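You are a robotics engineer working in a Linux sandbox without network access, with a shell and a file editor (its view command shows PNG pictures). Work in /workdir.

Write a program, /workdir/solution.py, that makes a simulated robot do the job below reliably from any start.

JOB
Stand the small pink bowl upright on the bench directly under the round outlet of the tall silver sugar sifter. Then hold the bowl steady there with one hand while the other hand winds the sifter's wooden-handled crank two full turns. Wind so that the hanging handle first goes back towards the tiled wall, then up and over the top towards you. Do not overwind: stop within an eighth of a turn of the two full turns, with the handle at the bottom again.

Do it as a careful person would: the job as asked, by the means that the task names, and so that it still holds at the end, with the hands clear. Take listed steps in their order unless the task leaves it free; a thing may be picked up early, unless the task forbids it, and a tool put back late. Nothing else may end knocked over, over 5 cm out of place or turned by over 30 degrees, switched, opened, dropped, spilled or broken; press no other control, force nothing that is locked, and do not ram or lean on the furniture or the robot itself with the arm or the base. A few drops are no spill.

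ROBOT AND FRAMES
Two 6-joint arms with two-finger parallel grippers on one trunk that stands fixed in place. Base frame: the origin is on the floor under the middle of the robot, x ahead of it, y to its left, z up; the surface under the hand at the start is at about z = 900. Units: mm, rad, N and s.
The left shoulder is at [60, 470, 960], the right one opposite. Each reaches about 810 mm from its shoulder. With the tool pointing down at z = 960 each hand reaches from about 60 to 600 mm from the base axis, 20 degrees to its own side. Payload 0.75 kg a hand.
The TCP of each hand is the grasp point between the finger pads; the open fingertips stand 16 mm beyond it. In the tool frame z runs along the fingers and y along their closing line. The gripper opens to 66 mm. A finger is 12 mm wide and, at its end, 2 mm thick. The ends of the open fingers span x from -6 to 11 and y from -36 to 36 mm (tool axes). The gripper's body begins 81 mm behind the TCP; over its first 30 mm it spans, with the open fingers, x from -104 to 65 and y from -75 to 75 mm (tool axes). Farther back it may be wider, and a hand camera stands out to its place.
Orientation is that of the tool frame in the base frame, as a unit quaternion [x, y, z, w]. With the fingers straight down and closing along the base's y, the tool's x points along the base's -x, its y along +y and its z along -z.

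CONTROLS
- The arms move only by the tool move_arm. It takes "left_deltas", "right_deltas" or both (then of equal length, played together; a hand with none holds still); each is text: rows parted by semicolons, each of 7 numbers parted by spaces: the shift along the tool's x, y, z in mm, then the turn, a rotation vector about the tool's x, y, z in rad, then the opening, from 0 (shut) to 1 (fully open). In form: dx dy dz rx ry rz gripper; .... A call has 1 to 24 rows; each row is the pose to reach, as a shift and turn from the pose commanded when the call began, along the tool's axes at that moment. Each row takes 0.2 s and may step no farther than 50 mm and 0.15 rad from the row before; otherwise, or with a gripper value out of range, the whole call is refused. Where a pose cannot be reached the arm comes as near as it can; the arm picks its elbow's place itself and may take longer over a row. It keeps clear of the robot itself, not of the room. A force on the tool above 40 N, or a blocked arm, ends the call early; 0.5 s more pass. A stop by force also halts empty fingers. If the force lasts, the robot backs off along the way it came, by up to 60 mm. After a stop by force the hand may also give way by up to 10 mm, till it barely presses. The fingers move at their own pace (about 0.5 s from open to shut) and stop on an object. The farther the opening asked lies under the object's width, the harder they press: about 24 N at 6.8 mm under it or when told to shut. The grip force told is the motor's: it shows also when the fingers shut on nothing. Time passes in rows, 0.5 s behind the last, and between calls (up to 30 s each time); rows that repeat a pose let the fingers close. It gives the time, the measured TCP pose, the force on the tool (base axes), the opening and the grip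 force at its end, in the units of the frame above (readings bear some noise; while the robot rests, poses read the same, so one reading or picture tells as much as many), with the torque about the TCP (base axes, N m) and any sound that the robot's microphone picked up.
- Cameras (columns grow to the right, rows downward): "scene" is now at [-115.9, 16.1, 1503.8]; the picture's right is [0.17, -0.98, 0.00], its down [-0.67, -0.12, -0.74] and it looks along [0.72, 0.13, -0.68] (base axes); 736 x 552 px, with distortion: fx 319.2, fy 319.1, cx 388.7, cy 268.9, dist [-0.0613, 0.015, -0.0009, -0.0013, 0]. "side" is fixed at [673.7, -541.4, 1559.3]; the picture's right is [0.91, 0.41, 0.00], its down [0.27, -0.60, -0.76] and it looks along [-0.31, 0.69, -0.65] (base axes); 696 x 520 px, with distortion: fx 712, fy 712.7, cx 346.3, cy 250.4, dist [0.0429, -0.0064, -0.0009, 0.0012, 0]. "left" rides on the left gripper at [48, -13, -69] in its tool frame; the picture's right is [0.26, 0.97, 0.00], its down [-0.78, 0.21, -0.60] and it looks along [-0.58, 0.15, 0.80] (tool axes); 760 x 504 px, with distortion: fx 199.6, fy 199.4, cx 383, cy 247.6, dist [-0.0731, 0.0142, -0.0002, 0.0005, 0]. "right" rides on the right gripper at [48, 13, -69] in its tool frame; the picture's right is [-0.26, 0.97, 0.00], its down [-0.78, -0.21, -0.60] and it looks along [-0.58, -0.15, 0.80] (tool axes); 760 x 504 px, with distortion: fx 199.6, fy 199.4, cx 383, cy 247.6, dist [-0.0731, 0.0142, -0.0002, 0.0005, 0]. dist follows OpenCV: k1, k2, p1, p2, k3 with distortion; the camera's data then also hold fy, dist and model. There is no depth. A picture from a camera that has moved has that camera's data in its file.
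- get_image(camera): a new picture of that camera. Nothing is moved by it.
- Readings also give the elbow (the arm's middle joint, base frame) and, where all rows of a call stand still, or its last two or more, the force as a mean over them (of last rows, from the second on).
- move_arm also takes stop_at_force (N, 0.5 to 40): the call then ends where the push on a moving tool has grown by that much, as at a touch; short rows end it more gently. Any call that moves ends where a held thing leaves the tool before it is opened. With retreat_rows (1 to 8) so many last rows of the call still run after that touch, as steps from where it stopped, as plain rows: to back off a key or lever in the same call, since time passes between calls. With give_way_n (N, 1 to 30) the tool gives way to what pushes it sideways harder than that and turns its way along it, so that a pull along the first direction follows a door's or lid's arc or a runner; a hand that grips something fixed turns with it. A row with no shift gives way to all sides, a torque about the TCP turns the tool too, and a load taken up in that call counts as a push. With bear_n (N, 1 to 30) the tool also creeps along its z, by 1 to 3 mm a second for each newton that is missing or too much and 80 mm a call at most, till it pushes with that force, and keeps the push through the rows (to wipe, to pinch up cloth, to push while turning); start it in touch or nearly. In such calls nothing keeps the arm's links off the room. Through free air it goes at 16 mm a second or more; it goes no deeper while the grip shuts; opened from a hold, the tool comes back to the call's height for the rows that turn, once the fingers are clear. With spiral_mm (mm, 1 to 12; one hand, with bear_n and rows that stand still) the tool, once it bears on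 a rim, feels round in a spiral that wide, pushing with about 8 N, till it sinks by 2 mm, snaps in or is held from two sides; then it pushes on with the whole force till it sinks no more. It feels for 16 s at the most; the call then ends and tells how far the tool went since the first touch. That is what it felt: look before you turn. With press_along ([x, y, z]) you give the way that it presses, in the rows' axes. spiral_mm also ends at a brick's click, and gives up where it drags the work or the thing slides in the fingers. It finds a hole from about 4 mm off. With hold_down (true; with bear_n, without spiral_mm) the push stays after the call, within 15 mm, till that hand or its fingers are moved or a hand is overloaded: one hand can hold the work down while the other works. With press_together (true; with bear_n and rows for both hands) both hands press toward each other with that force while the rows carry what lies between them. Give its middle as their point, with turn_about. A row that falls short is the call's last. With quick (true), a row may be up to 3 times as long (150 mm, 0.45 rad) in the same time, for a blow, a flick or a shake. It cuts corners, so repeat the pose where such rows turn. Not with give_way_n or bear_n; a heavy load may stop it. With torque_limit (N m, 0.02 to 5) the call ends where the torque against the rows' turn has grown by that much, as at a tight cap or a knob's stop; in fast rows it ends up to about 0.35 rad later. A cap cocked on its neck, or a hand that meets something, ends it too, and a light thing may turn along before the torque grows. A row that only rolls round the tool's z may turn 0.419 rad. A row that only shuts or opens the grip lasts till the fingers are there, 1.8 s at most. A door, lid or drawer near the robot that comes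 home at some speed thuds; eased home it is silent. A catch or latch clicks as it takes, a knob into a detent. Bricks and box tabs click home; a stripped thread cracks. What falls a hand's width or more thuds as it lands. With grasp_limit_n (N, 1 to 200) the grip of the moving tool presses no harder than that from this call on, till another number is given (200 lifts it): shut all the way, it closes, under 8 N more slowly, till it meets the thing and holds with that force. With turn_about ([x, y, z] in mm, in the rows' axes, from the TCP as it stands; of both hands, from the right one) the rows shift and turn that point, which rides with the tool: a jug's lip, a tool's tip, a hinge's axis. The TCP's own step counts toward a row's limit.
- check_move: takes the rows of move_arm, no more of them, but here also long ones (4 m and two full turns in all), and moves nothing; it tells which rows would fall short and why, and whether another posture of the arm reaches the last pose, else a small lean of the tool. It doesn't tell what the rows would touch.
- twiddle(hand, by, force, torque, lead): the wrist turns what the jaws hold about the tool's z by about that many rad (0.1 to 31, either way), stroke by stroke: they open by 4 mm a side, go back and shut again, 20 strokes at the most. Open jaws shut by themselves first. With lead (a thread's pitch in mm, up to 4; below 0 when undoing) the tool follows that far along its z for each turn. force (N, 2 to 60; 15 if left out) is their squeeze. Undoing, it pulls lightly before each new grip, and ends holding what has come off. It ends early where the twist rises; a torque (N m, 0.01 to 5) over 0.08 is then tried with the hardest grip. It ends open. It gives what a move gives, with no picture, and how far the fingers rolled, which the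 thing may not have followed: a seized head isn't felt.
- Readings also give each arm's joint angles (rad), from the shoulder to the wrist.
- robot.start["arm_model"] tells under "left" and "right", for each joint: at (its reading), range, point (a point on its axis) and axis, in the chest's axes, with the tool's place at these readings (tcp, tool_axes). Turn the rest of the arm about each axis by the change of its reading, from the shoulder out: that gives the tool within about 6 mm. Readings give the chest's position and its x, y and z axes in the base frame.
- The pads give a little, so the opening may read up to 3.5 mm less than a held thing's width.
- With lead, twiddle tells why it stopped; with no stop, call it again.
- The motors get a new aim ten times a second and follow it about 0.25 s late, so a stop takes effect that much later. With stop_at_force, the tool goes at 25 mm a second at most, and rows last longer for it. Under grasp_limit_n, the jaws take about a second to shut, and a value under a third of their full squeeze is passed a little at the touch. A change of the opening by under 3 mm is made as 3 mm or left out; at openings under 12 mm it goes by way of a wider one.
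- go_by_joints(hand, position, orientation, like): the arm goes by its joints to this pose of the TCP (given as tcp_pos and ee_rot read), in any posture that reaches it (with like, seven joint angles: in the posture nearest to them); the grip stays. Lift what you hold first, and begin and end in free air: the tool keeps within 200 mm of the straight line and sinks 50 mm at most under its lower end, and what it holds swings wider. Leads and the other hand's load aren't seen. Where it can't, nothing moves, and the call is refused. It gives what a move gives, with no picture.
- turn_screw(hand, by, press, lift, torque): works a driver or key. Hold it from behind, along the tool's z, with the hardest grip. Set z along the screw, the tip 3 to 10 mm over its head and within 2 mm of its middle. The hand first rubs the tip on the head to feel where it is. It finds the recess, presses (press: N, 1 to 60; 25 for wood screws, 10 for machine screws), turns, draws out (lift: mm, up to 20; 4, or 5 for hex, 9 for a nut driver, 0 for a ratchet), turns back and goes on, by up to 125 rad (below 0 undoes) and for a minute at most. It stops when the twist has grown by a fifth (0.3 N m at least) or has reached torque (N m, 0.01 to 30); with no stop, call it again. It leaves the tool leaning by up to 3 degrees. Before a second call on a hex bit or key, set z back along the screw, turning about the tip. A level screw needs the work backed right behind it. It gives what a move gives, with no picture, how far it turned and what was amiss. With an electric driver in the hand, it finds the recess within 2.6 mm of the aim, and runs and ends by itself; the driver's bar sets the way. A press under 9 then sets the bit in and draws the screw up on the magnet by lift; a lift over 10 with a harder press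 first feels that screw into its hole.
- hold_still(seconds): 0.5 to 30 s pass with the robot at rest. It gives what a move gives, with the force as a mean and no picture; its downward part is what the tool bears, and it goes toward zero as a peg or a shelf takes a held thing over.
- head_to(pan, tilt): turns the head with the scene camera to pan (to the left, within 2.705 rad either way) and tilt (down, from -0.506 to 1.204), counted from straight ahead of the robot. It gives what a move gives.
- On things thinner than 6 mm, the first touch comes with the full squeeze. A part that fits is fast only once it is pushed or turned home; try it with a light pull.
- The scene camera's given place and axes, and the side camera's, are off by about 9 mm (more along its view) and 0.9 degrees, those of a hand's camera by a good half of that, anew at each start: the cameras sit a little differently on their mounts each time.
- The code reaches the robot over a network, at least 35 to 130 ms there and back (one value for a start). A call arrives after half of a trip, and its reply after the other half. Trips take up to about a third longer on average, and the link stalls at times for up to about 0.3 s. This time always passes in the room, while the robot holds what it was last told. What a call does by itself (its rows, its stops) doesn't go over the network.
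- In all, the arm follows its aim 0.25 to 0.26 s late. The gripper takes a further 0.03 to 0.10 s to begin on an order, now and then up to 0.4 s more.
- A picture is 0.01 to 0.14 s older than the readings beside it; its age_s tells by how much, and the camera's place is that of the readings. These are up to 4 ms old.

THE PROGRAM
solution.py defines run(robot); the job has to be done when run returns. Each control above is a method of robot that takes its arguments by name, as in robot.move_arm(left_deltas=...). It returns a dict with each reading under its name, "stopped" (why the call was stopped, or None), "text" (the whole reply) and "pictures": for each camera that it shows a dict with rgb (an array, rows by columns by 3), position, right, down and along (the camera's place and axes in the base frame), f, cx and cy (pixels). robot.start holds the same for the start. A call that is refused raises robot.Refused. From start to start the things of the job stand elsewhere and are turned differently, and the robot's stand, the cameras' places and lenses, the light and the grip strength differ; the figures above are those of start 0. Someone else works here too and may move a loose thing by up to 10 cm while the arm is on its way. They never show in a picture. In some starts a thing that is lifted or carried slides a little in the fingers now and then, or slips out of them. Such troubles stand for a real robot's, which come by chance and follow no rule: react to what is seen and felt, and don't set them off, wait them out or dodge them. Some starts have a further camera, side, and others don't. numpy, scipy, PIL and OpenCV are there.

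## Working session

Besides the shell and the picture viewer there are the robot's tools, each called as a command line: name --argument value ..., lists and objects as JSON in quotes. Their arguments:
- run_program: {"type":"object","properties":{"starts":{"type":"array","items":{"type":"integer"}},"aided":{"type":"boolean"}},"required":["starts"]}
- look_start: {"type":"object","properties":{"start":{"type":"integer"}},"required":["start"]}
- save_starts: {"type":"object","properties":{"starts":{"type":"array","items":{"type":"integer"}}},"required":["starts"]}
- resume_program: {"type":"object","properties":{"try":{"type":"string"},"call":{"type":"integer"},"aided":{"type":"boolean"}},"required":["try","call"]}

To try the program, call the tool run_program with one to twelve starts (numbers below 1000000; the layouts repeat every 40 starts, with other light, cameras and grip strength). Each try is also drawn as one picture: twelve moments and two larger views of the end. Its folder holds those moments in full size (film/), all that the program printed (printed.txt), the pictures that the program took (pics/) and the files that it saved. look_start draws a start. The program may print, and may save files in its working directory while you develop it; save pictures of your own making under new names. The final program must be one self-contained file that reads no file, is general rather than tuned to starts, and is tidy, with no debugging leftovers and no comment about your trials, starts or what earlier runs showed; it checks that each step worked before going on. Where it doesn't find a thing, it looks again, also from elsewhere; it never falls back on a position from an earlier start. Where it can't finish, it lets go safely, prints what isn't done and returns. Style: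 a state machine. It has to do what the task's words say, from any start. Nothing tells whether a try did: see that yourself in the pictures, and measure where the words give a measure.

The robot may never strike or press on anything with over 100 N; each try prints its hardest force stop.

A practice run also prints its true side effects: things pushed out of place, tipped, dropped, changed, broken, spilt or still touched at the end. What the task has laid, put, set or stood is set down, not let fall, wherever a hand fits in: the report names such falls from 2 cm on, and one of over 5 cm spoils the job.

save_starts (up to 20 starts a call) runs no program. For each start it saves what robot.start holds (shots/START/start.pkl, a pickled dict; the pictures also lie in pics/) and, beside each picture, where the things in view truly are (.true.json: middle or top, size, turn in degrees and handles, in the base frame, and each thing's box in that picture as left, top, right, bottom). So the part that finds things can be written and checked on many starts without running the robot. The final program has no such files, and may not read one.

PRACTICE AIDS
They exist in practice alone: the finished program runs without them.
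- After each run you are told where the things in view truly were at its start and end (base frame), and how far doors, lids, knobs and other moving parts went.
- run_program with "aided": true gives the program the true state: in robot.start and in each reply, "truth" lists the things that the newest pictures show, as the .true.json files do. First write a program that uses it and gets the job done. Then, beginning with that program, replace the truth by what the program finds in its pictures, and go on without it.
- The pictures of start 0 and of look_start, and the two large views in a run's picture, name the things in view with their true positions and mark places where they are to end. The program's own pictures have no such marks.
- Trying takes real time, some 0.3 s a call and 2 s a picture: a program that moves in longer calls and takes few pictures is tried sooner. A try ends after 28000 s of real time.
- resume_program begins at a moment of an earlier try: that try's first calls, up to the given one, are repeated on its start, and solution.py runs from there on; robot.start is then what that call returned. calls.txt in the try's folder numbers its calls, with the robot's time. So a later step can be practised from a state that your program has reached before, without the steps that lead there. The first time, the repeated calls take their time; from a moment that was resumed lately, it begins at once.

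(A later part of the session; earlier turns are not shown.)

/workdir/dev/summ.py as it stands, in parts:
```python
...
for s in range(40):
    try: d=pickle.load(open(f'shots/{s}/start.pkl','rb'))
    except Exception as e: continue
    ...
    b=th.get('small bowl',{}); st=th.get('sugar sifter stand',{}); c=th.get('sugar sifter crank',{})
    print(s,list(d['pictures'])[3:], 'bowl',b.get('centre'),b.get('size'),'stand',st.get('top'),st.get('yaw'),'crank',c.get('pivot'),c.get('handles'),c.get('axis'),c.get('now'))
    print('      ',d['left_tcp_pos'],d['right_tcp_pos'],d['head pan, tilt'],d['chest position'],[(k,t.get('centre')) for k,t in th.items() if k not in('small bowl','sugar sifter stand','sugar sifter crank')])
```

```bash
cd /workdir; cat > dev/mont.py <<'E'
import pickle, sys, cv2, numpy as np
cam=sys.argv[1]; out=sys.argv[2]; ss=[int(a) for a in sys.argv[3:]]
ims=[]
for s in ss:
    d=pickle.load(open(f'shots/{s}/start.pkl','rb'))
    im=d['pictures'][cam]['rgb'][:,:,::-1].copy()
    cv2.putText(im,f'{s} {im.shape[1]}x{im.shape[0]} f{d["pictures"][cam]["f"]}',(10,25),0,0.8,(0,255,0),2)
    ims.append(cv2.resize(im,(660,495)))
while len(ims)%3: ims.append(ims[0]*0)
cv2.imwrite(out,np.vstack([np.hstack(ims[i:i+3]) for i in range(0,len(ims),3)]))
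E
python3 dev/mont.py scene dev/m1.png 1 2 3 5 6 20 29 31 33; python3 dev/mont.py side dev/m2.png 1 2 3 5 6 20 29 31 33
python3 -c "
import pickle
for s in range(40):
    d=pickle.load(open(f'shots/{s}/start.pkl','rb'))
    print(s,[(k,v['rgb'].shape[:2],v['f'],v['cx'],v['cy']) for k,v in d['pictures'].items()], d['pictures']['scene']['position'], d['pictures']['side']['position'])
"
```

```text
0 [('scene', (552, 736), 319.2, 388.7, 268.9), ('right', (504, 760), 199.6, 383.0, 247.6), ('left', (504, 760), 199.6, 383.0, 247.6), ('side', (520, 696), 712.0, 346.3, 250.4)] [-115.9   16.1 1503.8] [ 673.7 -541.4 1559.3]
1 [('scene', (552, 736), 316.4, 388.7, 268.9), ('right', (504, 760), 199.6, 383.0, 247.6), ('left', (504, 760), 199.6, 383.0, 247.6), ('side', (520, 696), 712.0, 346.3, 250.4)] [-112.4   -6.4 1508. ] [ 794.6 -672.5 1870.2]
2 [('scene', (552, 736), 371.4, 388.7, 268.9), ('right', (504, 760), 199.6, 383.0, 247.6), ('left', (504, 760), 199.6, 383.0, 247.6), ('side', (520, 696), 712.0, 346.3, 250.4)] [-120.9   18.9 1496.5] [ 362.2 -430.2 1718.5]
3 [('scene', (552, 736), 321.9, 388.7, 268.9), ('right', (504, 760), 199.6, 383.0, 247.6), ('left', (504, 760), 199.6, 383.0, 247.6), ('side', (520, 696), 712.0, 346.3, 250.4)] [-106.5   23.8 1532.3] [ 234.6 -457.1 1598.9]
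4 [('scene', (552, 736), 334.6, 388.7, 268.9), ('right', (504, 760), 199.6, 383.0, 247.6), ('left', (504, 760), 199.6, 383.0, 247.6), ('side', (520, 696), 712.0, 346.3, 250.4)] [-118.6   12.8 1498.3] [ 778.  -228.2 1697. ]
5 [('scene', (552, 736), 409.9, 388.7, 268.9), ('right', (504, 760), 199.6, 383.0, 247.6), ('left', (504, 760), 199.6, 383.0, 247.6), ('side', (520, 696), 712.0, 346.3, 250.4)] [-117.1    9.5 1500.1] [ 319.3 -601.5 1474.5]
6 [('scene', (552, 736), 310.3, 388.7, 268.9), ('right', (504, 760), 199.6, 383.0, 247.6), ('left', (504, 760), 199.6, 383.0, 247.6), ('side', (520, 696), 712.0, 346.3, 250.4)] [-124.9   17.  1490.6] [ 816.9 -530.8 2002.6]
7 [('scene', (552, 736), 344.3, 388.7, 268.9), ('right', (504, 760), 199.6, 383.0, 247.6), ('left', (504, 760), 199.6, 383.0, 247.6), ('side', (520, 696), 712.0, 346.3, 250.4)] [-113.1   24.1 1512.8] [ 250.9 -746.2 1478.3]
8 [('scene', (552, 736), 347.5, 388.7, 268.9), ('right', (504, 760), 199.6, 383.0, 247.6), ('left', (504, 760), 199.6, 383.0, 247.6), ('side', (520, 696), 712.0, 346.3, 250.4)] [-109.5    2.  1514. ] [ 322.  -883.5 1710.7]
9 [('scene', (552, 736), 332.1, 388.7, 268.9), ('right', (504, 760), 199.6, 383.0, 247.6), ('left', (504, 760), 199.6, 383.0, 247.6), ('side', (520, 696), 712.0, 346.3, 250.4)] [-110.2   18.9 1516.7] [ 444.2 -659.6 1468. ]
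10 [('scene', (552, 736), 417.2, 388.7, 268.9), ('right', (504, 760), 199.6, 383.0, 247.6), ('left', (504, 760), 199.6, 383.0, 247.6), ('side', (520, 696), 712.0, 346.3, 250.4)] [-116.5   15.3 1502.4] [ 554.2 -580.3 1620. ]
11 [('scene', (552, 736), 411.2, 388.7, 268.9), ('right', (504, 760), 199.6, 383.0, 247.6), ('left', (504, 760), 199.6, 383.0, 247.6), ('side', (520, 696), 712.0, 346.3, 250.4)] [-113.    17.2 1509.7] [ 767.8 -429.1 1651.9]
12 [('scene', (552, 736), 319.7, 388.7, 268.9), ('right', (504, 760), 199.6, 383.0, 247.6), ('left', (504, 760), 199.6, 383.0, 247.6), ('side', (520, 696), 712.0, 346.3, 250.4)] [-1.0640e+02  5.0000e-01  1.5223e+03] [ 250.1 -363.7 1674.7]
13 [('scene', (552, 736), 326.4, 388.7, 268.9), ('right', (504, 760), 199.6, 383.0, 247.6), ('left', (504, 760), 199.6, 383.0, 247.6), ('side', (520, 696), 712.0, 346.3, 250.4)] [-114.5  -20.4 1507.8] [ 720.4 -433.1 1613.3]
14 [('scene', (552, 736), 377.2, 388.7, 268.9), ('right', (504, 760), 199.6, 383.0, 247.6), ('left', (504, 760), 199.6, 383.0, 247.6), ('side', (520, 696), 712.0, 346.3, 250.4)] [-115.2  -23.2 1507.9] [ 749.2 -414.8 1673.6]
15 [('scene', (552, 736), 357.2, 388.7, 268.9), ('right', (504, 760), 199.6, 383.0, 247.6), ('left', (504, 760), 199.6, 383.0, 247.6), ('side', (520, 696), 712.0, 346.3, 250.4)] [-113.7   -3.3 1505.1] [ 112.8 -735.  1740.8]
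16 [('scene', (552, 736), 393.9, 388.7, 268.9), ('right', (504, 760), 199.6, 383.0, 247.6), ('left', (504, 760), 199.6, 383.0, 247.6), ('side', (520, 696), 712.0, 346.3, 250.4)] [-109.3   -4.4 1514.7] [ 730.3 -448.6 1599.8]
17 [('scene', (552, 736), 391.7, 388.7, 268.9), ('right', (504, 760), 199.6, 383.0, 247.6), ('left', (504, 760), 199.6, 383.0, 247.6), ('side', (520, 696), 712.0, 346.3, 250.4)] [-115.1  -11.1 1503.7] [ 817.8 -282.  1700.2]
18 [('scene', (552, 736), 415.7, 388.7, 268.9), ('right', (504, 760), 199.6, 383.0, 247.6), ('left', (504, 760), 199.6, 383.0, 247.6), ('side', (520, 696), 712.0, 346.3, 250.4)] [-117.    27.7 1506.6] [  68.6  501.4 1577.6]
19 [('scene', (552, 736), 338.6, 388.7, 268.9), ('right', (504, 760), 199.6, 383.0, 247.6), ('left', (504, 760), 199.6, 383.0, 247.6), ('side', (520, 696), 712.0, 346.3, 250.4)] [-108.8   10.1 1517.2] [ 414.7 -653.1 1483.8]
20 [('scene', (552, 736), 341.9, 388.7, 268.9), ('right', (504, 760), 199.6, 383.0, 247.6), ('left', (504, 760), 199.6, 383.0, 247.6), ('side', (520, 696), 712.0, 346.3, 250.4)] [-118.   -17.6 1500.6] [ 848.7 -363.6 1658.5]
21 [('scene', (552, 736), 374.4, 388.7, 268.9), ('right', (504, 760), 199.6, 383.0, 247.6), ('left', (504, 760), 199.6, 383.0, 247.6), ('side', (520, 696), 712.0, 346.3, 250.4)] [-116.8   13.2 1501.2] [ 397.3 -518.2 1617. ]
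22 [('scene', (552, 736), 349.1, 388.7, 268.9), ('right', (504, 760), 199.6, 383.0, 247.6), ('left', (504, 760), 199.6, 383.0, 247.6), ('side', (520, 696), 712.0, 346.3, 250.4)] [-115.3   17.9 1503.2] [ 717.2 -507.5 1576.6]
23 [('scene', (552, 736), 383.0, 388.7, 268.9), ('right', (504, 760), 199.6, 383.0, 247.6), ('left', (504, 760), 199.6, 383.0, 247.6), ('side', (520, 696), 712.0, 346.3, 250.4)] [-113.6   26.  1512.5] [ 580.7 -521.7 1588.9]
24 [('scene', (552, 736), 412.4, 388.7, 268.9), ('right', (504, 760), 199.6, 383.0, 247.6), ('left', (504, 760), 199.6, 383.0, 247.6), ('side', (520, 696), 712.0, 346.3, 250.4)] [-115.2   33.  1514. ] [ 767.7 -494.2 1595.4]
25 [('scene', (552, 736), 388.8, 388.7, 268.9), ('right', (504, 760), 199.6, 383.0, 247.6), ('left', (504, 760), 199.6, 383.0, 247.6), ('side', (520, 696), 712.0, 346.3, 250.4)] [-117.2  -20.4 1502.8] [ 374.8 -490.1 1658.3]
26 [('scene', (552, 736), 390.2, 388.7, 268.9), ('right', (504, 760), 199.6, 383.0, 247.6), ('left', (504, 760), 199.6, 383.0, 247.6), ('side', (520, 696), 712.0, 346.3, 250.4)] [-113.9   21.  1509.3] [ 816.2 -238.3 1686.3]
27 [('scene', (552, 736), 373.0, 388.7, 268.9), ('right', (504, 760), 199.6, 383.0, 247.6), ('left', (504, 760), 199.6, 383.0, 247.6), ('side', (520, 696), 712.0, 346.3, 250.4)] [-117.4   23.7 1504. ] [ 410.2 -563.  1583.8]
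28 [('scene', (552, 736), 412.3, 388.7, 268.9), ('right', (504, 760), 199.6, 383.0, 247.6), ('left', (504, 760), 199.6, 383.0, 247.6), ('side', (520, 696), 712.0, 346.3, 250.4)] [-118.9   19.9 1500. ] [ 300.  -640.3 1510.7]
29 [('scene', (552, 736), 400.8, 388.7, 268.9), ('right', (504, 760), 199.6, 383.0, 247.6), ('left', (504, 760), 199.6, 383.0, 247.6), ('side', (520, 696), 712.0, 346.3, 250.4)] [-121.9   -3.7 1492.3] [ 686.7 -527.1 1565.1]
30 [('scene', (552, 736), 350.3, 388.7, 268.9), ('right', (504, 760), 199.6, 383.0, 247.6), ('left', (504, 760), 199.6, 383.0, 247.6), ('side', (520, 696), 712.0, 346.3, 250.4)] [-117.3  -15.4 1501. ] [ 794.7 -300.1 1679.7]
31 [('scene', (552, 736), 341.4, 388.7, 268.9), ('right', (504, 760), 199.6, 383.0, 247.6), ('left', (504, 760), 199.6, 383.0, 247.6), ('side', (520, 696), 564.9, 346.3, 250.4)] [-119.8  -16.4 1497.5] [ 496.5 -462.7 1690.7]
32 [('scene', (552, 736), 407.5, 388.7, 268.9), ('right', (504, 760), 199.6, 383.0, 247.6), ('left', (504, 760), 199.6, 383.0, 247.6), ('side', (520, 696), 712.0, 346.3, 250.4)] [-112.5   19.2 1511.4] [ 262.2 -494.5 1530.4]
33 [('scene', (552, 736), 334.0, 388.7, 268.9), ('right', (504, 760), 199.6, 383.0, 247.6), ('left', (504, 760), 199.6, 383.0, 247.6), ('side', (520, 696), 637.9, 346.3, 250.4)] [-106.6   12.2 1524. ] [ -54.9  782.6 2068.3]
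34 [('scene', (552, 736), 381.6, 388.7, 268.9), ('right', (504, 760), 199.6, 383.0, 247.6), ('left', (504, 760), 199.6, 383.0, 247.6), ('side', (520, 696), 712.0, 346.3, 250.4)] [-112.3   16.8 1511. ] [ 775.3 -338.3 1708.4]
35 [('scene', (552, 736), 384.5, 388.7, 268.9), ('right', (504, 760), 199.6, 383.0, 247.6), ('left', (504, 760), 199.6, 383.0, 247.6), ('side', (520, 696), 712.0, 346.3, 250.4)] [-116.8   11.  1500.7] [ 726.9 -427.3 1689.8]
36 [('scene', (552, 736), 347.0, 388.7, 268.9), ('right', (504, 760), 199.6, 383.0, 247.6), ('left', (504, 760), 199.6, 383.0, 247.6), ('side', (520, 696), 712.0, 346.3, 250.4)] [-113.3   28.9 1515.2] [ 701.2 -487.6 1644.5]
37 [('scene', (552, 736), 318.9, 388.7, 268.9), ('right', (504, 760), 199.6, 383.0, 247.6), ('left', (504, 760), 199.6, 383.0, 247.6), ('side', (520, 696), 712.0, 346.3, 250.4)] [-124.8   34.  1497.7] [ 843.3 -343.1 1660.5]
38 [('scene', (552, 736), 318.2, 388.7, 268.9), ('right', (504, 760), 199.6, 383.0, 247.6), ('left', (504, 760), 199.6, 383.0, 247.6), ('side', (520, 696), 712.0, 346.3, 250.4)] [-116.3  -24.7 1504.4] [ 192.9 -589.8 1451.9]
39 [('scene', (552, 736), 382.1, 388.7, 268.9), ('right', (504, 760), 199.6, 383.0, 247.6), ('left', (504, 760), 199.6, 383.0, 247.6), ('side', (520, 696), 712.0, 346.3, 250.4)] [-1.1150e+02  1.3000e+00  1.5095e+03] [ 308.4 -440.5 1651.9]
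```

View /workdir/dev/m1.png

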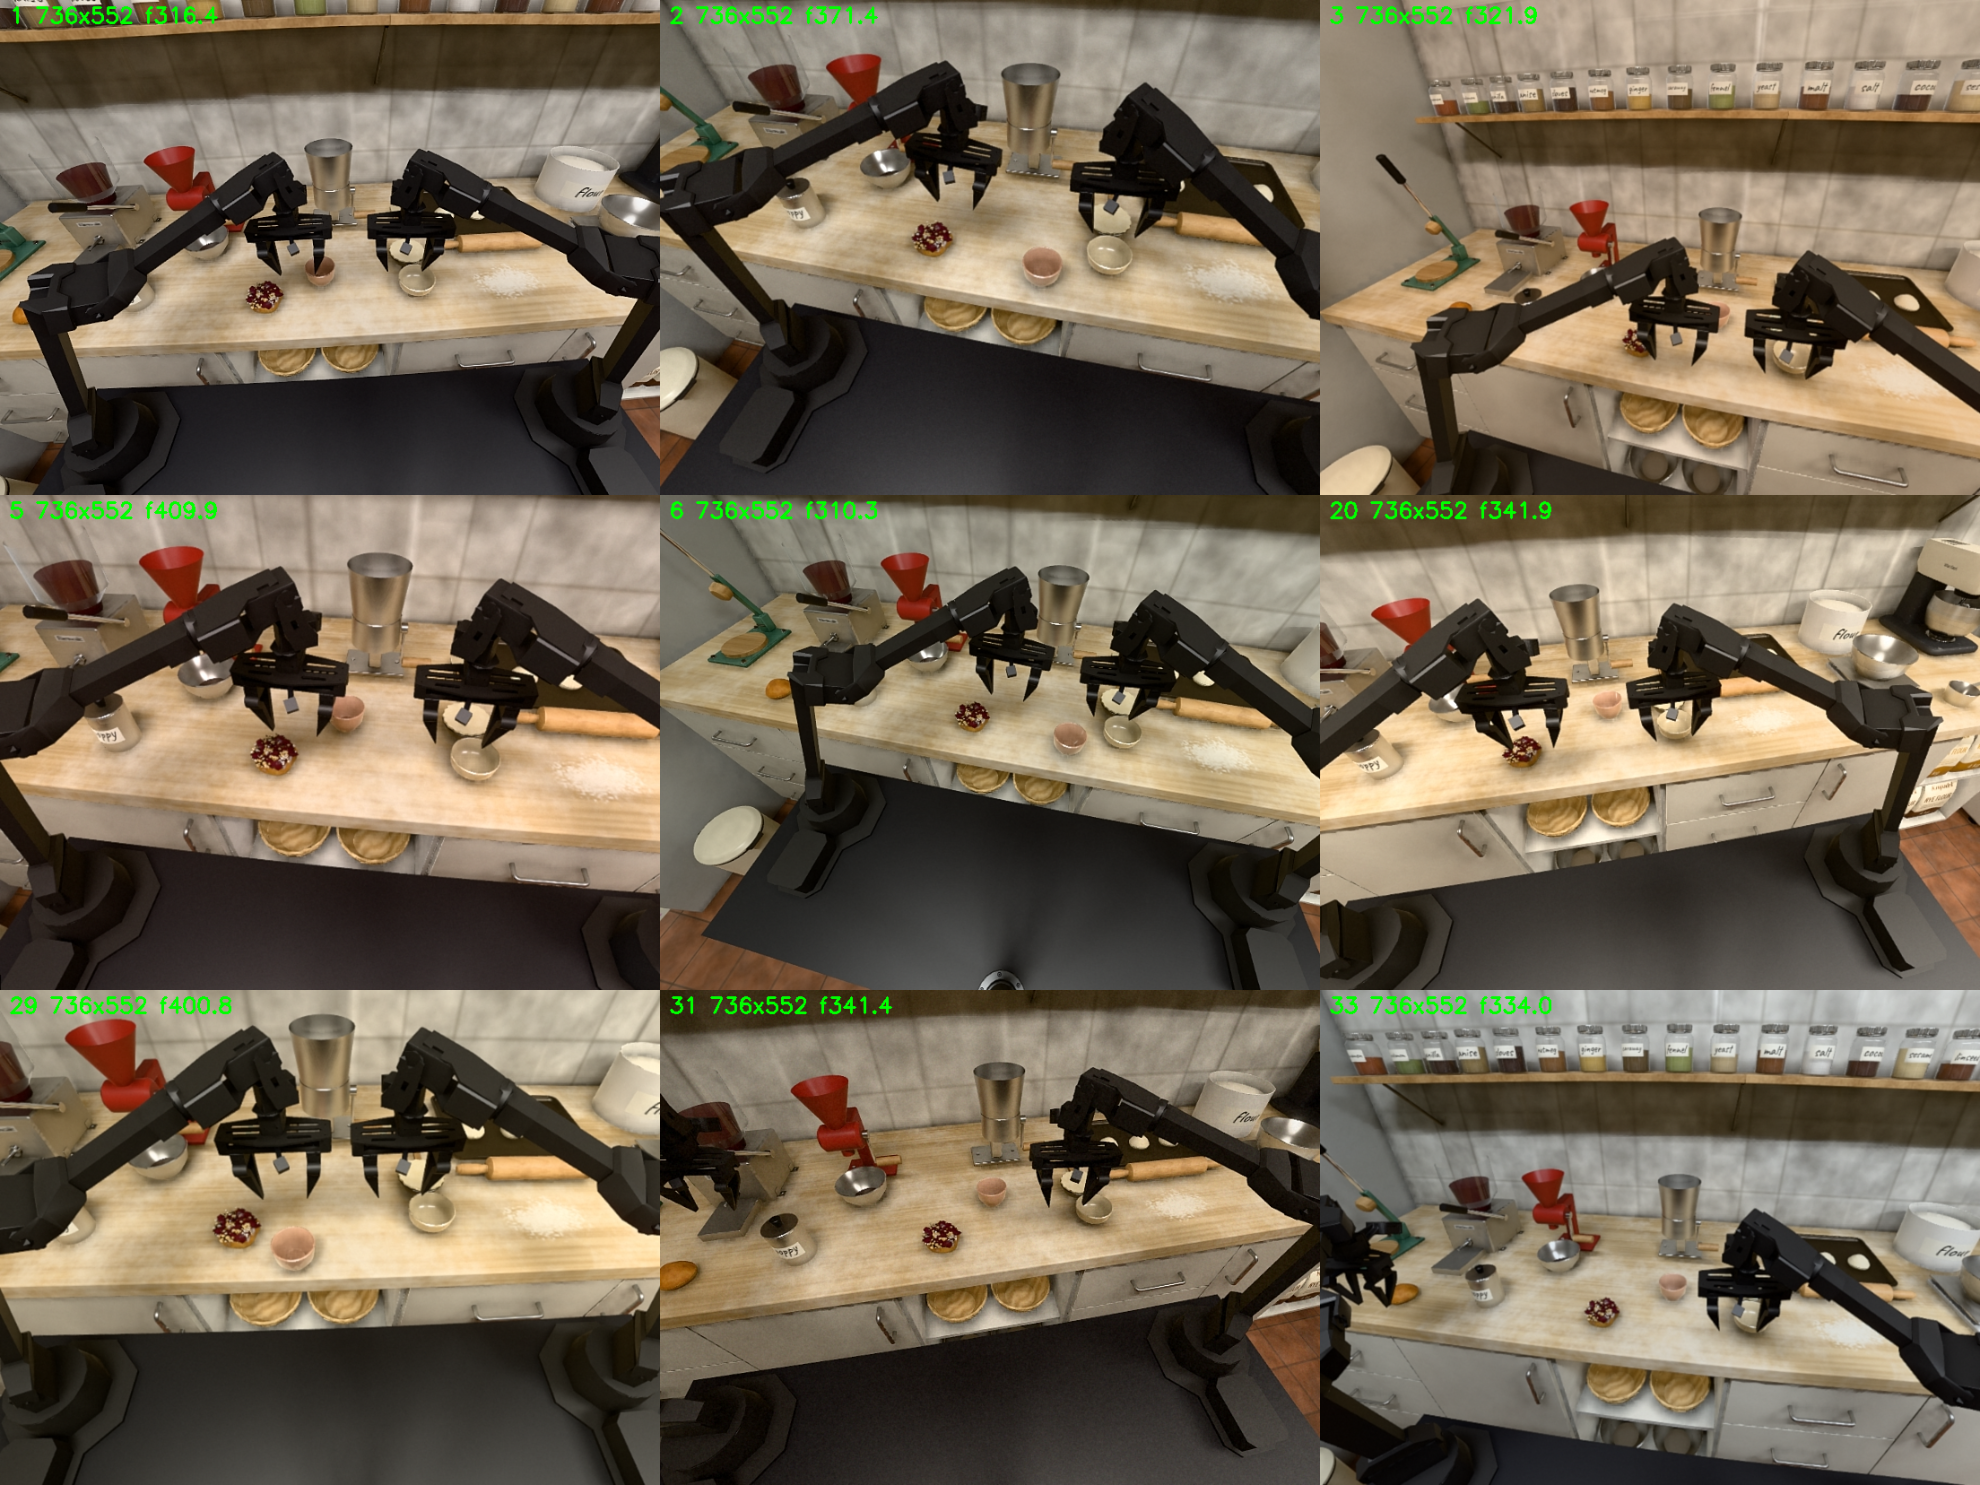

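View /workdir/dev/m2.png

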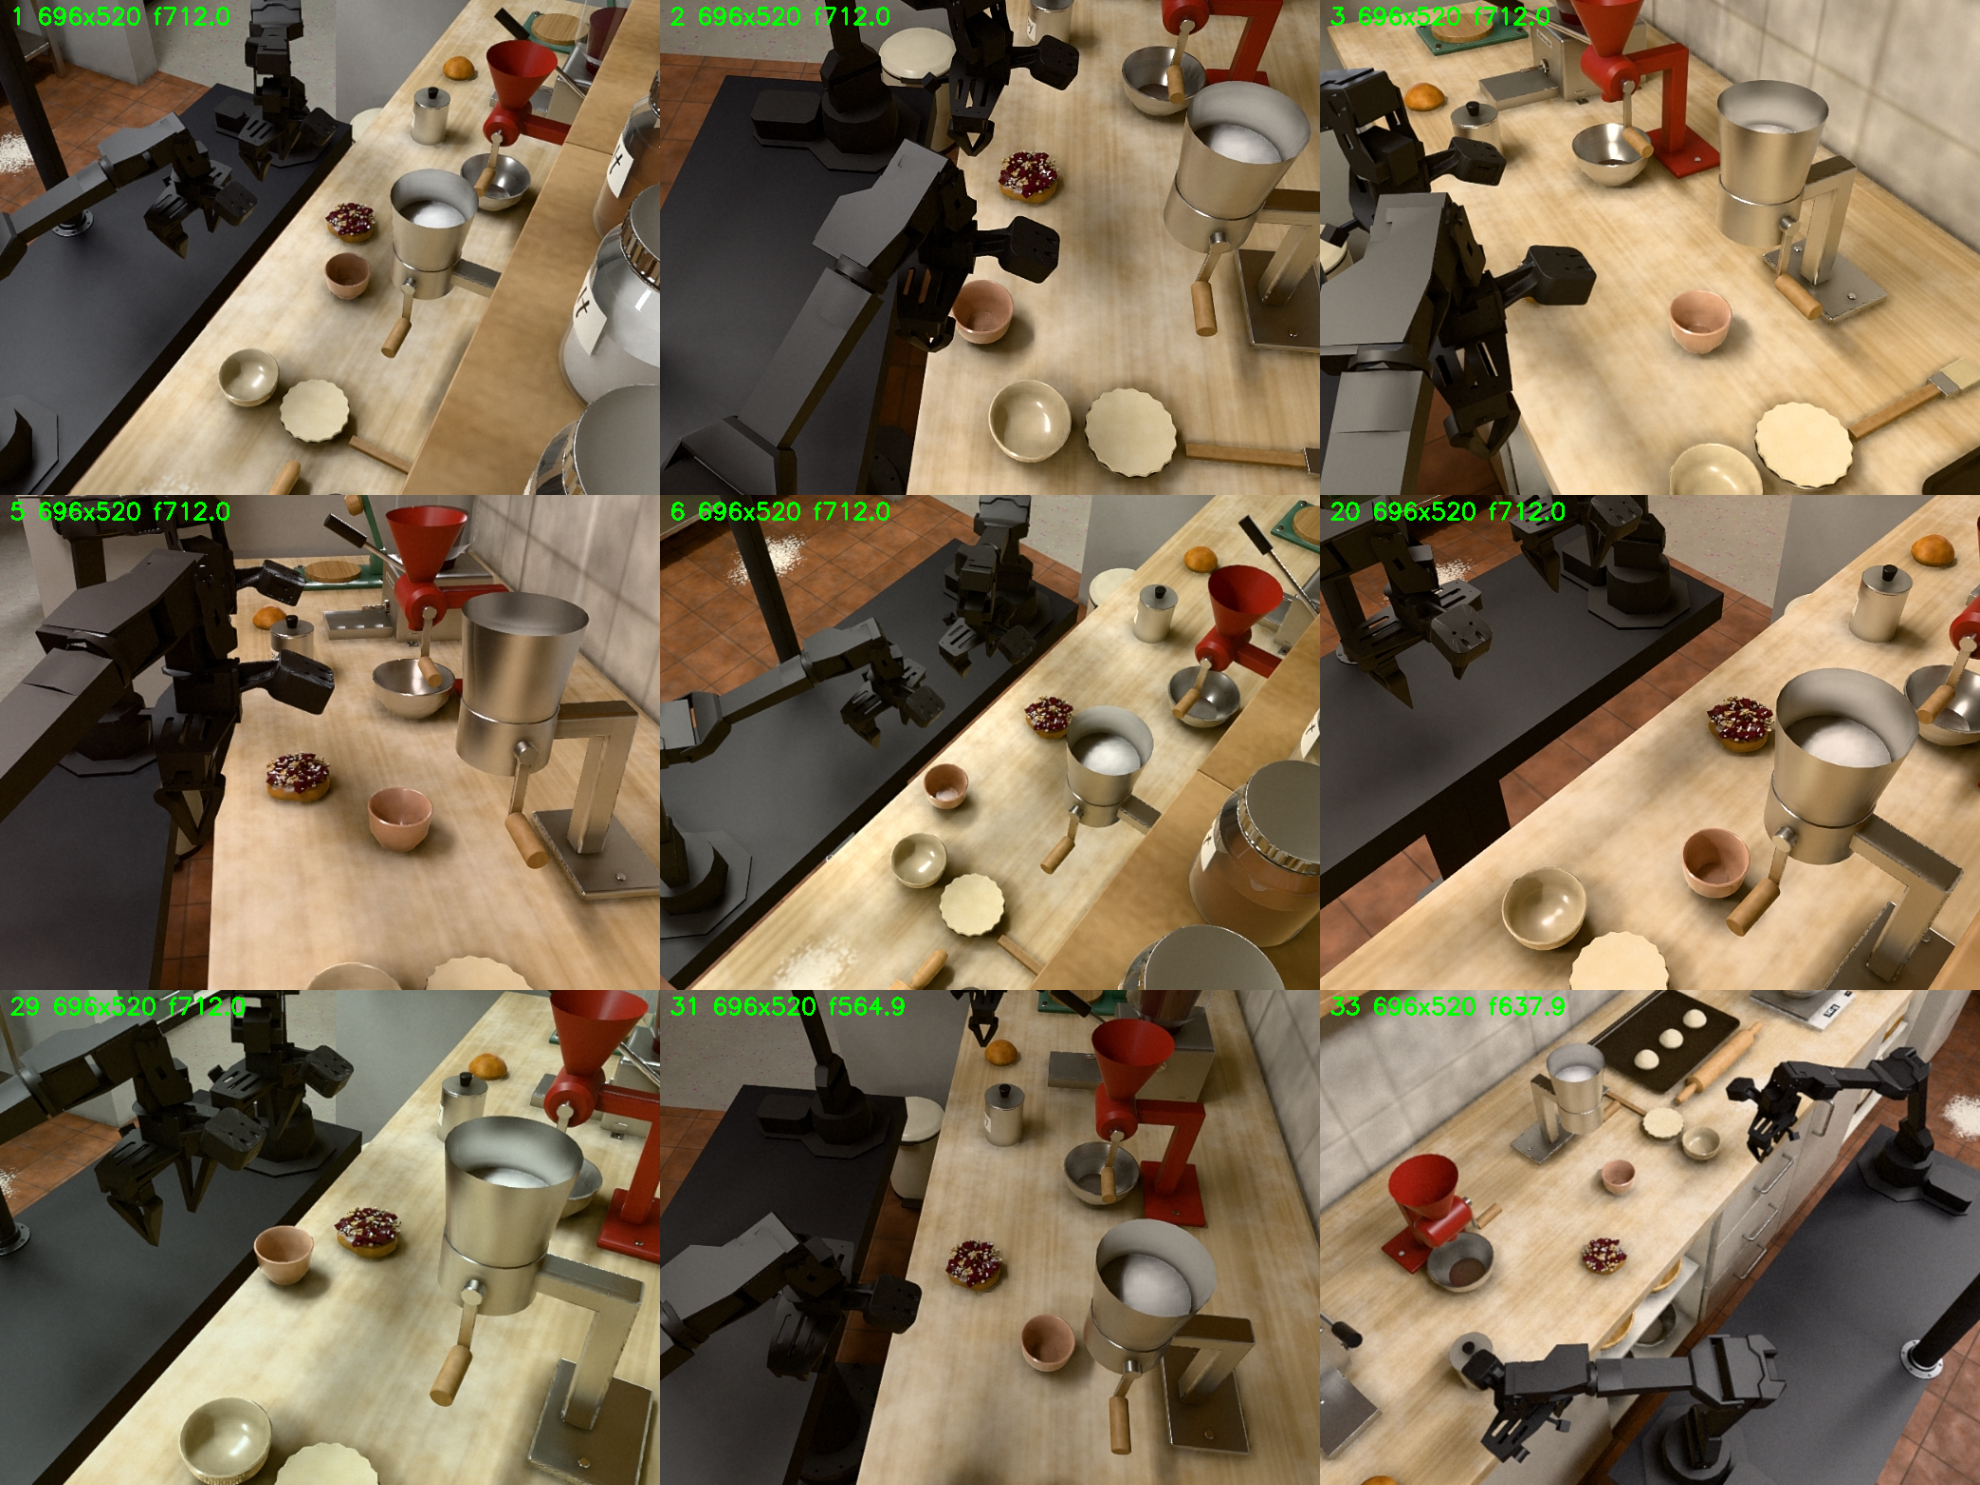

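```bash
cd /workdir; cat > dev/crop.py <<'E'
import pickle, sys, cv2, numpy as np, json
def load(s,cam): return pickle.load(open(f'shots/{s}/start.pkl','rb'))['pictures'][cam]
def truth(s):
    import glob
    th={}
    for f in glob.glob(f'shots/{s}/pics/*.true.json'):
        for t in json.load(open(f))['things']: th[t['name']]=t
    return th
def proj(p,X):
    X=np.atleast_2d(X).astype(float)-p['position']
    x=X@p['right']/(X@p['along']); y=X@p['down']/(X@p['along'])
    k1,k2,p1,p2,k3=p['dist']; r2=x*x+y*y; g=1+k1*r2+k2*r2*r2+k3*r2**3
    return np.c_[p['f']*(x*g+2*p1*x*y+p2*(r2+2*x*x))+p['cx'],p['fy']*(y*g+p1*(r2+2*y*y)+2*p2*x*y)+p['cy']]
if __name__=='__main__':
    ims=[]
    for s in [5,9,19,38,7,28]:
        p=load(s,'side'); c=np.array(truth(s)['sugar sifter stand']['top'])+[20,-20,150]
        u,v=proj(p,c)[0]
        im=cv2.getRectSubPix(p['rgb'][:,:,::-1].copy(),(300,360),(u,v))
        ims.append(cv2.resize(im,None,fx=2.2,fy=2.2,interpolation=cv2.INTER_CUBIC))
    cv2.imwrite('dev/m1.png',np.vstack([np.hstack(ims[:3]),np.hstack(ims[3:])]))
E
python3 dev/crop.py
```

```text
(no output)
```

View /workdir/dev/m1.png

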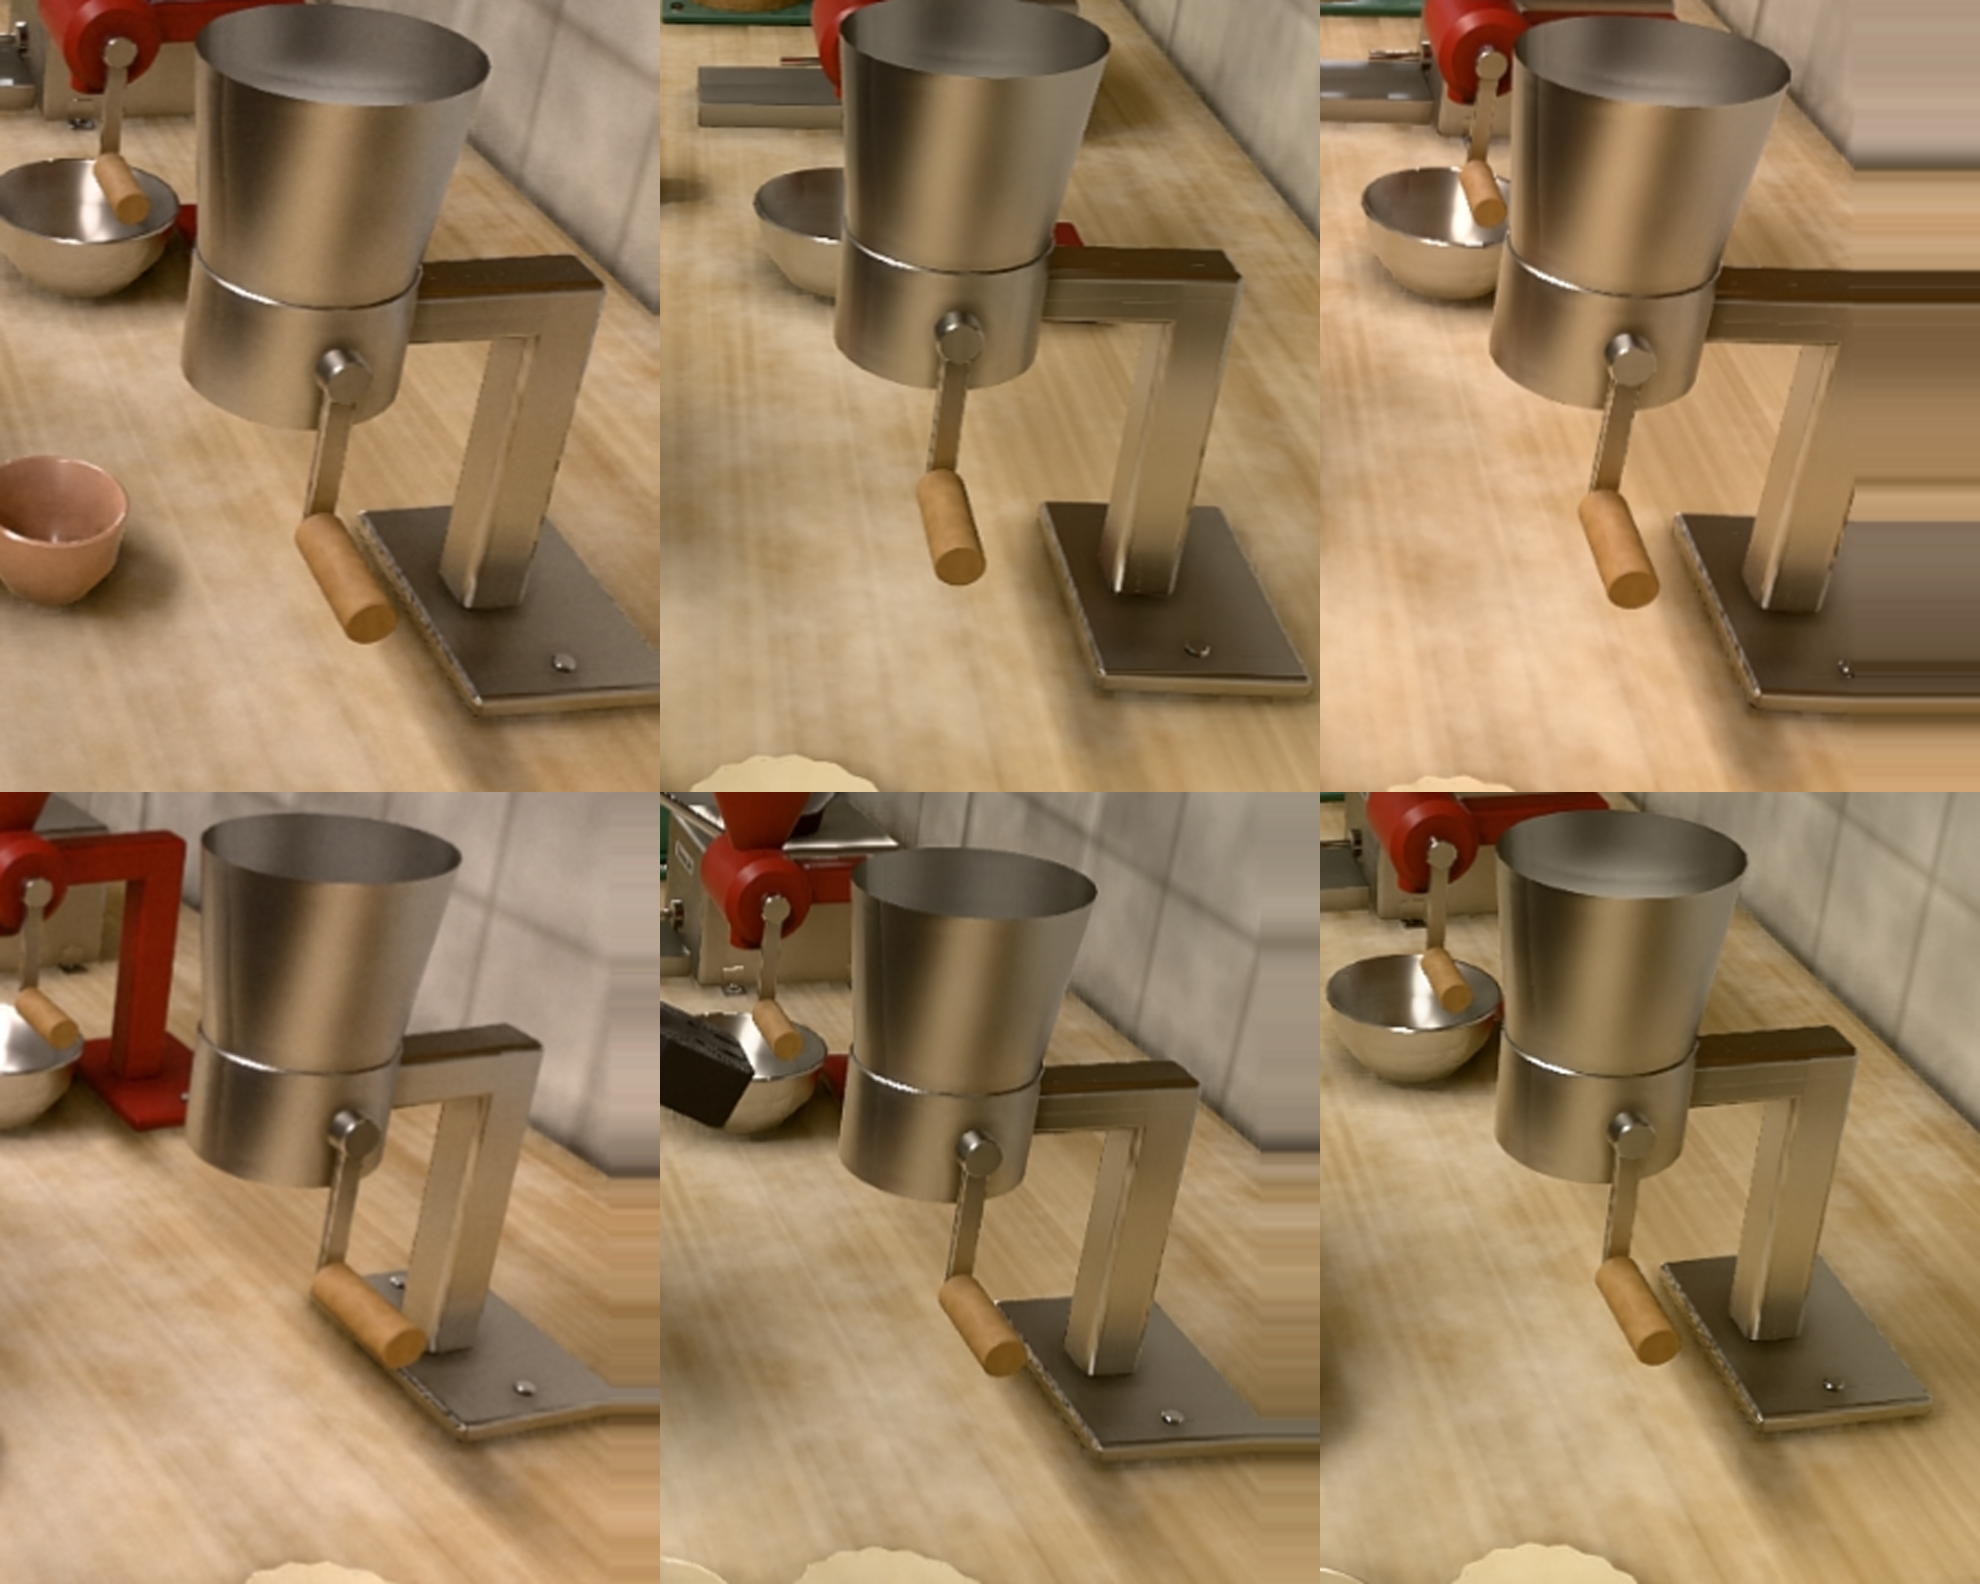

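```bash
cd /workdir; cat > dev/tri.py <<'E'
import sys; sys.path.insert(0,'dev')
from crop import *
from scipy.optimize import least_squares
from scipy.spatial.transform import Rotation as Rot
obs={5:((0,0),dict(hub=(350,383),end=(371,622),FR=(480,703),FL=(360,513),arm=(604,288),top=(343,55),bot=(291,372),ring=(307,258))),
9:((660,0),dict(hub=(961,343),end=(960,565),FR=(1102,678),FL=(1041,504),BR=(1309,682),arm=(1240,277),top=(975,37))),
19:((1320,0),dict(hub=(1635,367),end=(1634,588),FR=(1757,697),FL=(1677,515),top=(1653,61))),
38:((0,792),dict(hub=(361,1137),end=(405,1349),FR=(466,1428),arm=(541,1046),top=(331,848))),
7:((660,792),dict(hub=(982,1157),end=(1005,1358),FR=(1101,1446),arm=(1199,1082),top=(975,883))),
28:((1320,792),dict(hub=(1636,1141),end=(1659,1347),FR=(1761,1418),FL=(1663,1265),BR=(1930,1403),arm=(1855,1050),top=(1622,854)))}
names=['hub','end','FR','FL','BR','arm','top']
P={s:load(s,'side') for s in obs}; T={s:np.array(truth(s)['sugar sifter stand']['top']) for s in obs}
def pts(x):
    return dict(hub=[0,x[0],200],end=[0,x[1],115],FR=[x[2],-x[3],x[4]],FL=[x[2],x[3],x[4]],BR=[x[5],-x[3],x[4]],arm=[x[6],x[7],x[8]],top=[0,0,x[9]])
def res(x):
    r=[];q=pts(x)
    for i,(s,(o,d)) in enumerate(obs.items()):
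        e=x[10+6*i:16+6*i]; p=dict(P[s]); R=Rot.from_rotvec(e[3:]*0.01).as_matrix()
        c=proj(p,T[s]+[20,-20,150])[0]
        for k in('right','down','along'): p[k]=R@p[k]
        p['position']=p['position']+e[:3]*6
        r+=list(e)
        for n in names:
            if n in d:
                uv=(np.array(d[n])-o+0.5)/2.2-0.5-[149.5,179.5]+c
                r+=list((proj(p,T[s]+q[n])[0]-uv)/0.5)
    return r
x=least_squares(res,np.r_[-70,-130,70,70,8,170,130,-20,210,340,np.zeros(36)])
print(pts(x.x.round(1)),x.cost); print(x.x[10:].reshape(-1,6).round(1))
E
python3 dev/tri.py
cat > dev/ov.py <<'E'
import sys; sys.path.insert(0,'dev')
from crop import *
for s in (0,5,9):
  for t in json.load(open(f'shots/{s}/pics/000_side.true.json'))['things']:
    if t['name'] in('small bowl','sugar sifter crank'): print(s,t)
ims=[]
for s in [5,9,19,38,7,28,3,29]:
    p=load(s,'side'); c=np.array(truth(s)['small bowl']['centre'])
    u,v=proj(p,c)[0]
    im=cv2.getRectSubPix(p['rgb'][:,:,::-1].copy(),(110,110),(u,v))
    ims.append(cv2.resize(im,None,fx=4,fy=4,interpolation=cv2.INTER_CUBIC))
cv2.imwrite('dev/m1.png',np.vstack([np.hstack(ims[:4]),np.hstack(ims[4:])]))
E
python3 dev/ov.py
```

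```text
{'hub': [0, np.float64(-63.2), 200], 'end': [0, np.float64(-124.7), 115], 'FR': [np.float64(91.5), np.float64(-78.2), np.float64(13.2)], 'FL': [np.float64(91.5), np.float64(78.2), np.float64(13.2)], 'BR': [np.float64(195.0), np.float64(-78.2), np.float64(13.2)], 'arm': [np.float64(141.1), np.float64(-13.0), np.float64(212.8)], 'top': [0, 0, np.float64(329.2)]} 26.555582263034477
[[-0.9 -0.3  0.3  1.2 -0.9  0.6]
 [ 0.2  0.5 -1.2  0.2  0.  -0.9]
 [ 0.3  0.2  0.2  0.3 -1.   0. ]
 [-0.8  0.2 -0.4 -0.5 -0.7  0. ]
 [ 0.6 -0.2  1.3  0.1  0.1 -0.4]
 [ 1.1 -0.2 -0.3 -0.8 -0.6  0.1]]
0 {'name': 'small bowl', 'centre': [428.0, -53.0, 928.0], 'size': [84.0, 84.0, 56.0], 'yaw': 69.0, 'tilt': 0, 'foot_top_z': [900.0, 956.0], 'box': [288, 316, 362, 391]}
0 {'name': 'sugar sifter crank', 'centre': [590.0, -65.0, 1033.0], 'handles': [[590.0, -78.0, 1015.0]], 'moves': 'turns', 'axis': [0.0, -1.0, 0.0], 'pivot': [590.0, -33.0, 1100.0], 'now': 0.0, 'shut_open': [0.0, 360.0], 'box': [442, 267, 498, 400]}
5 {'name': 'small bowl', 'centre': [491.0, 74.0, 928.0], 'size': [84.0, 84.0, 56.0], 'yaw': -132.0, 'tilt': 0, 'foot_top_z': [900.0, 956.0], 'box': [388, 307, 457, 376]}
5 {'name': 'sugar sifter crank', 'centre': [590.0, -65.0, 1033.0], 'handles': [[590.0, -78.0, 1015.0]], 'moves': 'turns', 'axis': [0.0, -1.0, 0.0], 'pivot': [590.0, -33.0, 1100.0], 'now': 0.0, 'shut_open': [0.0, 360.0], 'box': [532, 259, 579, 393]}
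9 {'name': 'small bowl', 'centre': [312.0, 144.0, 928.0], 'size': [84.0, 84.0, 56.0], 'yaw': 83.0, 'tilt': 0, 'foot_top_z': [900.0, 956.0], 'box': [247, 268, 311, 328]}
9 {'name': 'sugar sifter crank', 'centre': [590.0, -15.0, 1033.0], 'handles': [[590.0, -28.0, 1015.0]], 'moves': 'turns', 'axis': [0.0, -1.0, 0.0], 'pivot': [590.0, 17.0, 1100.0], 'now': 0.0, 'shut_open': [0.0, 360.0], 'box': [498, 230, 530, 355]}
```

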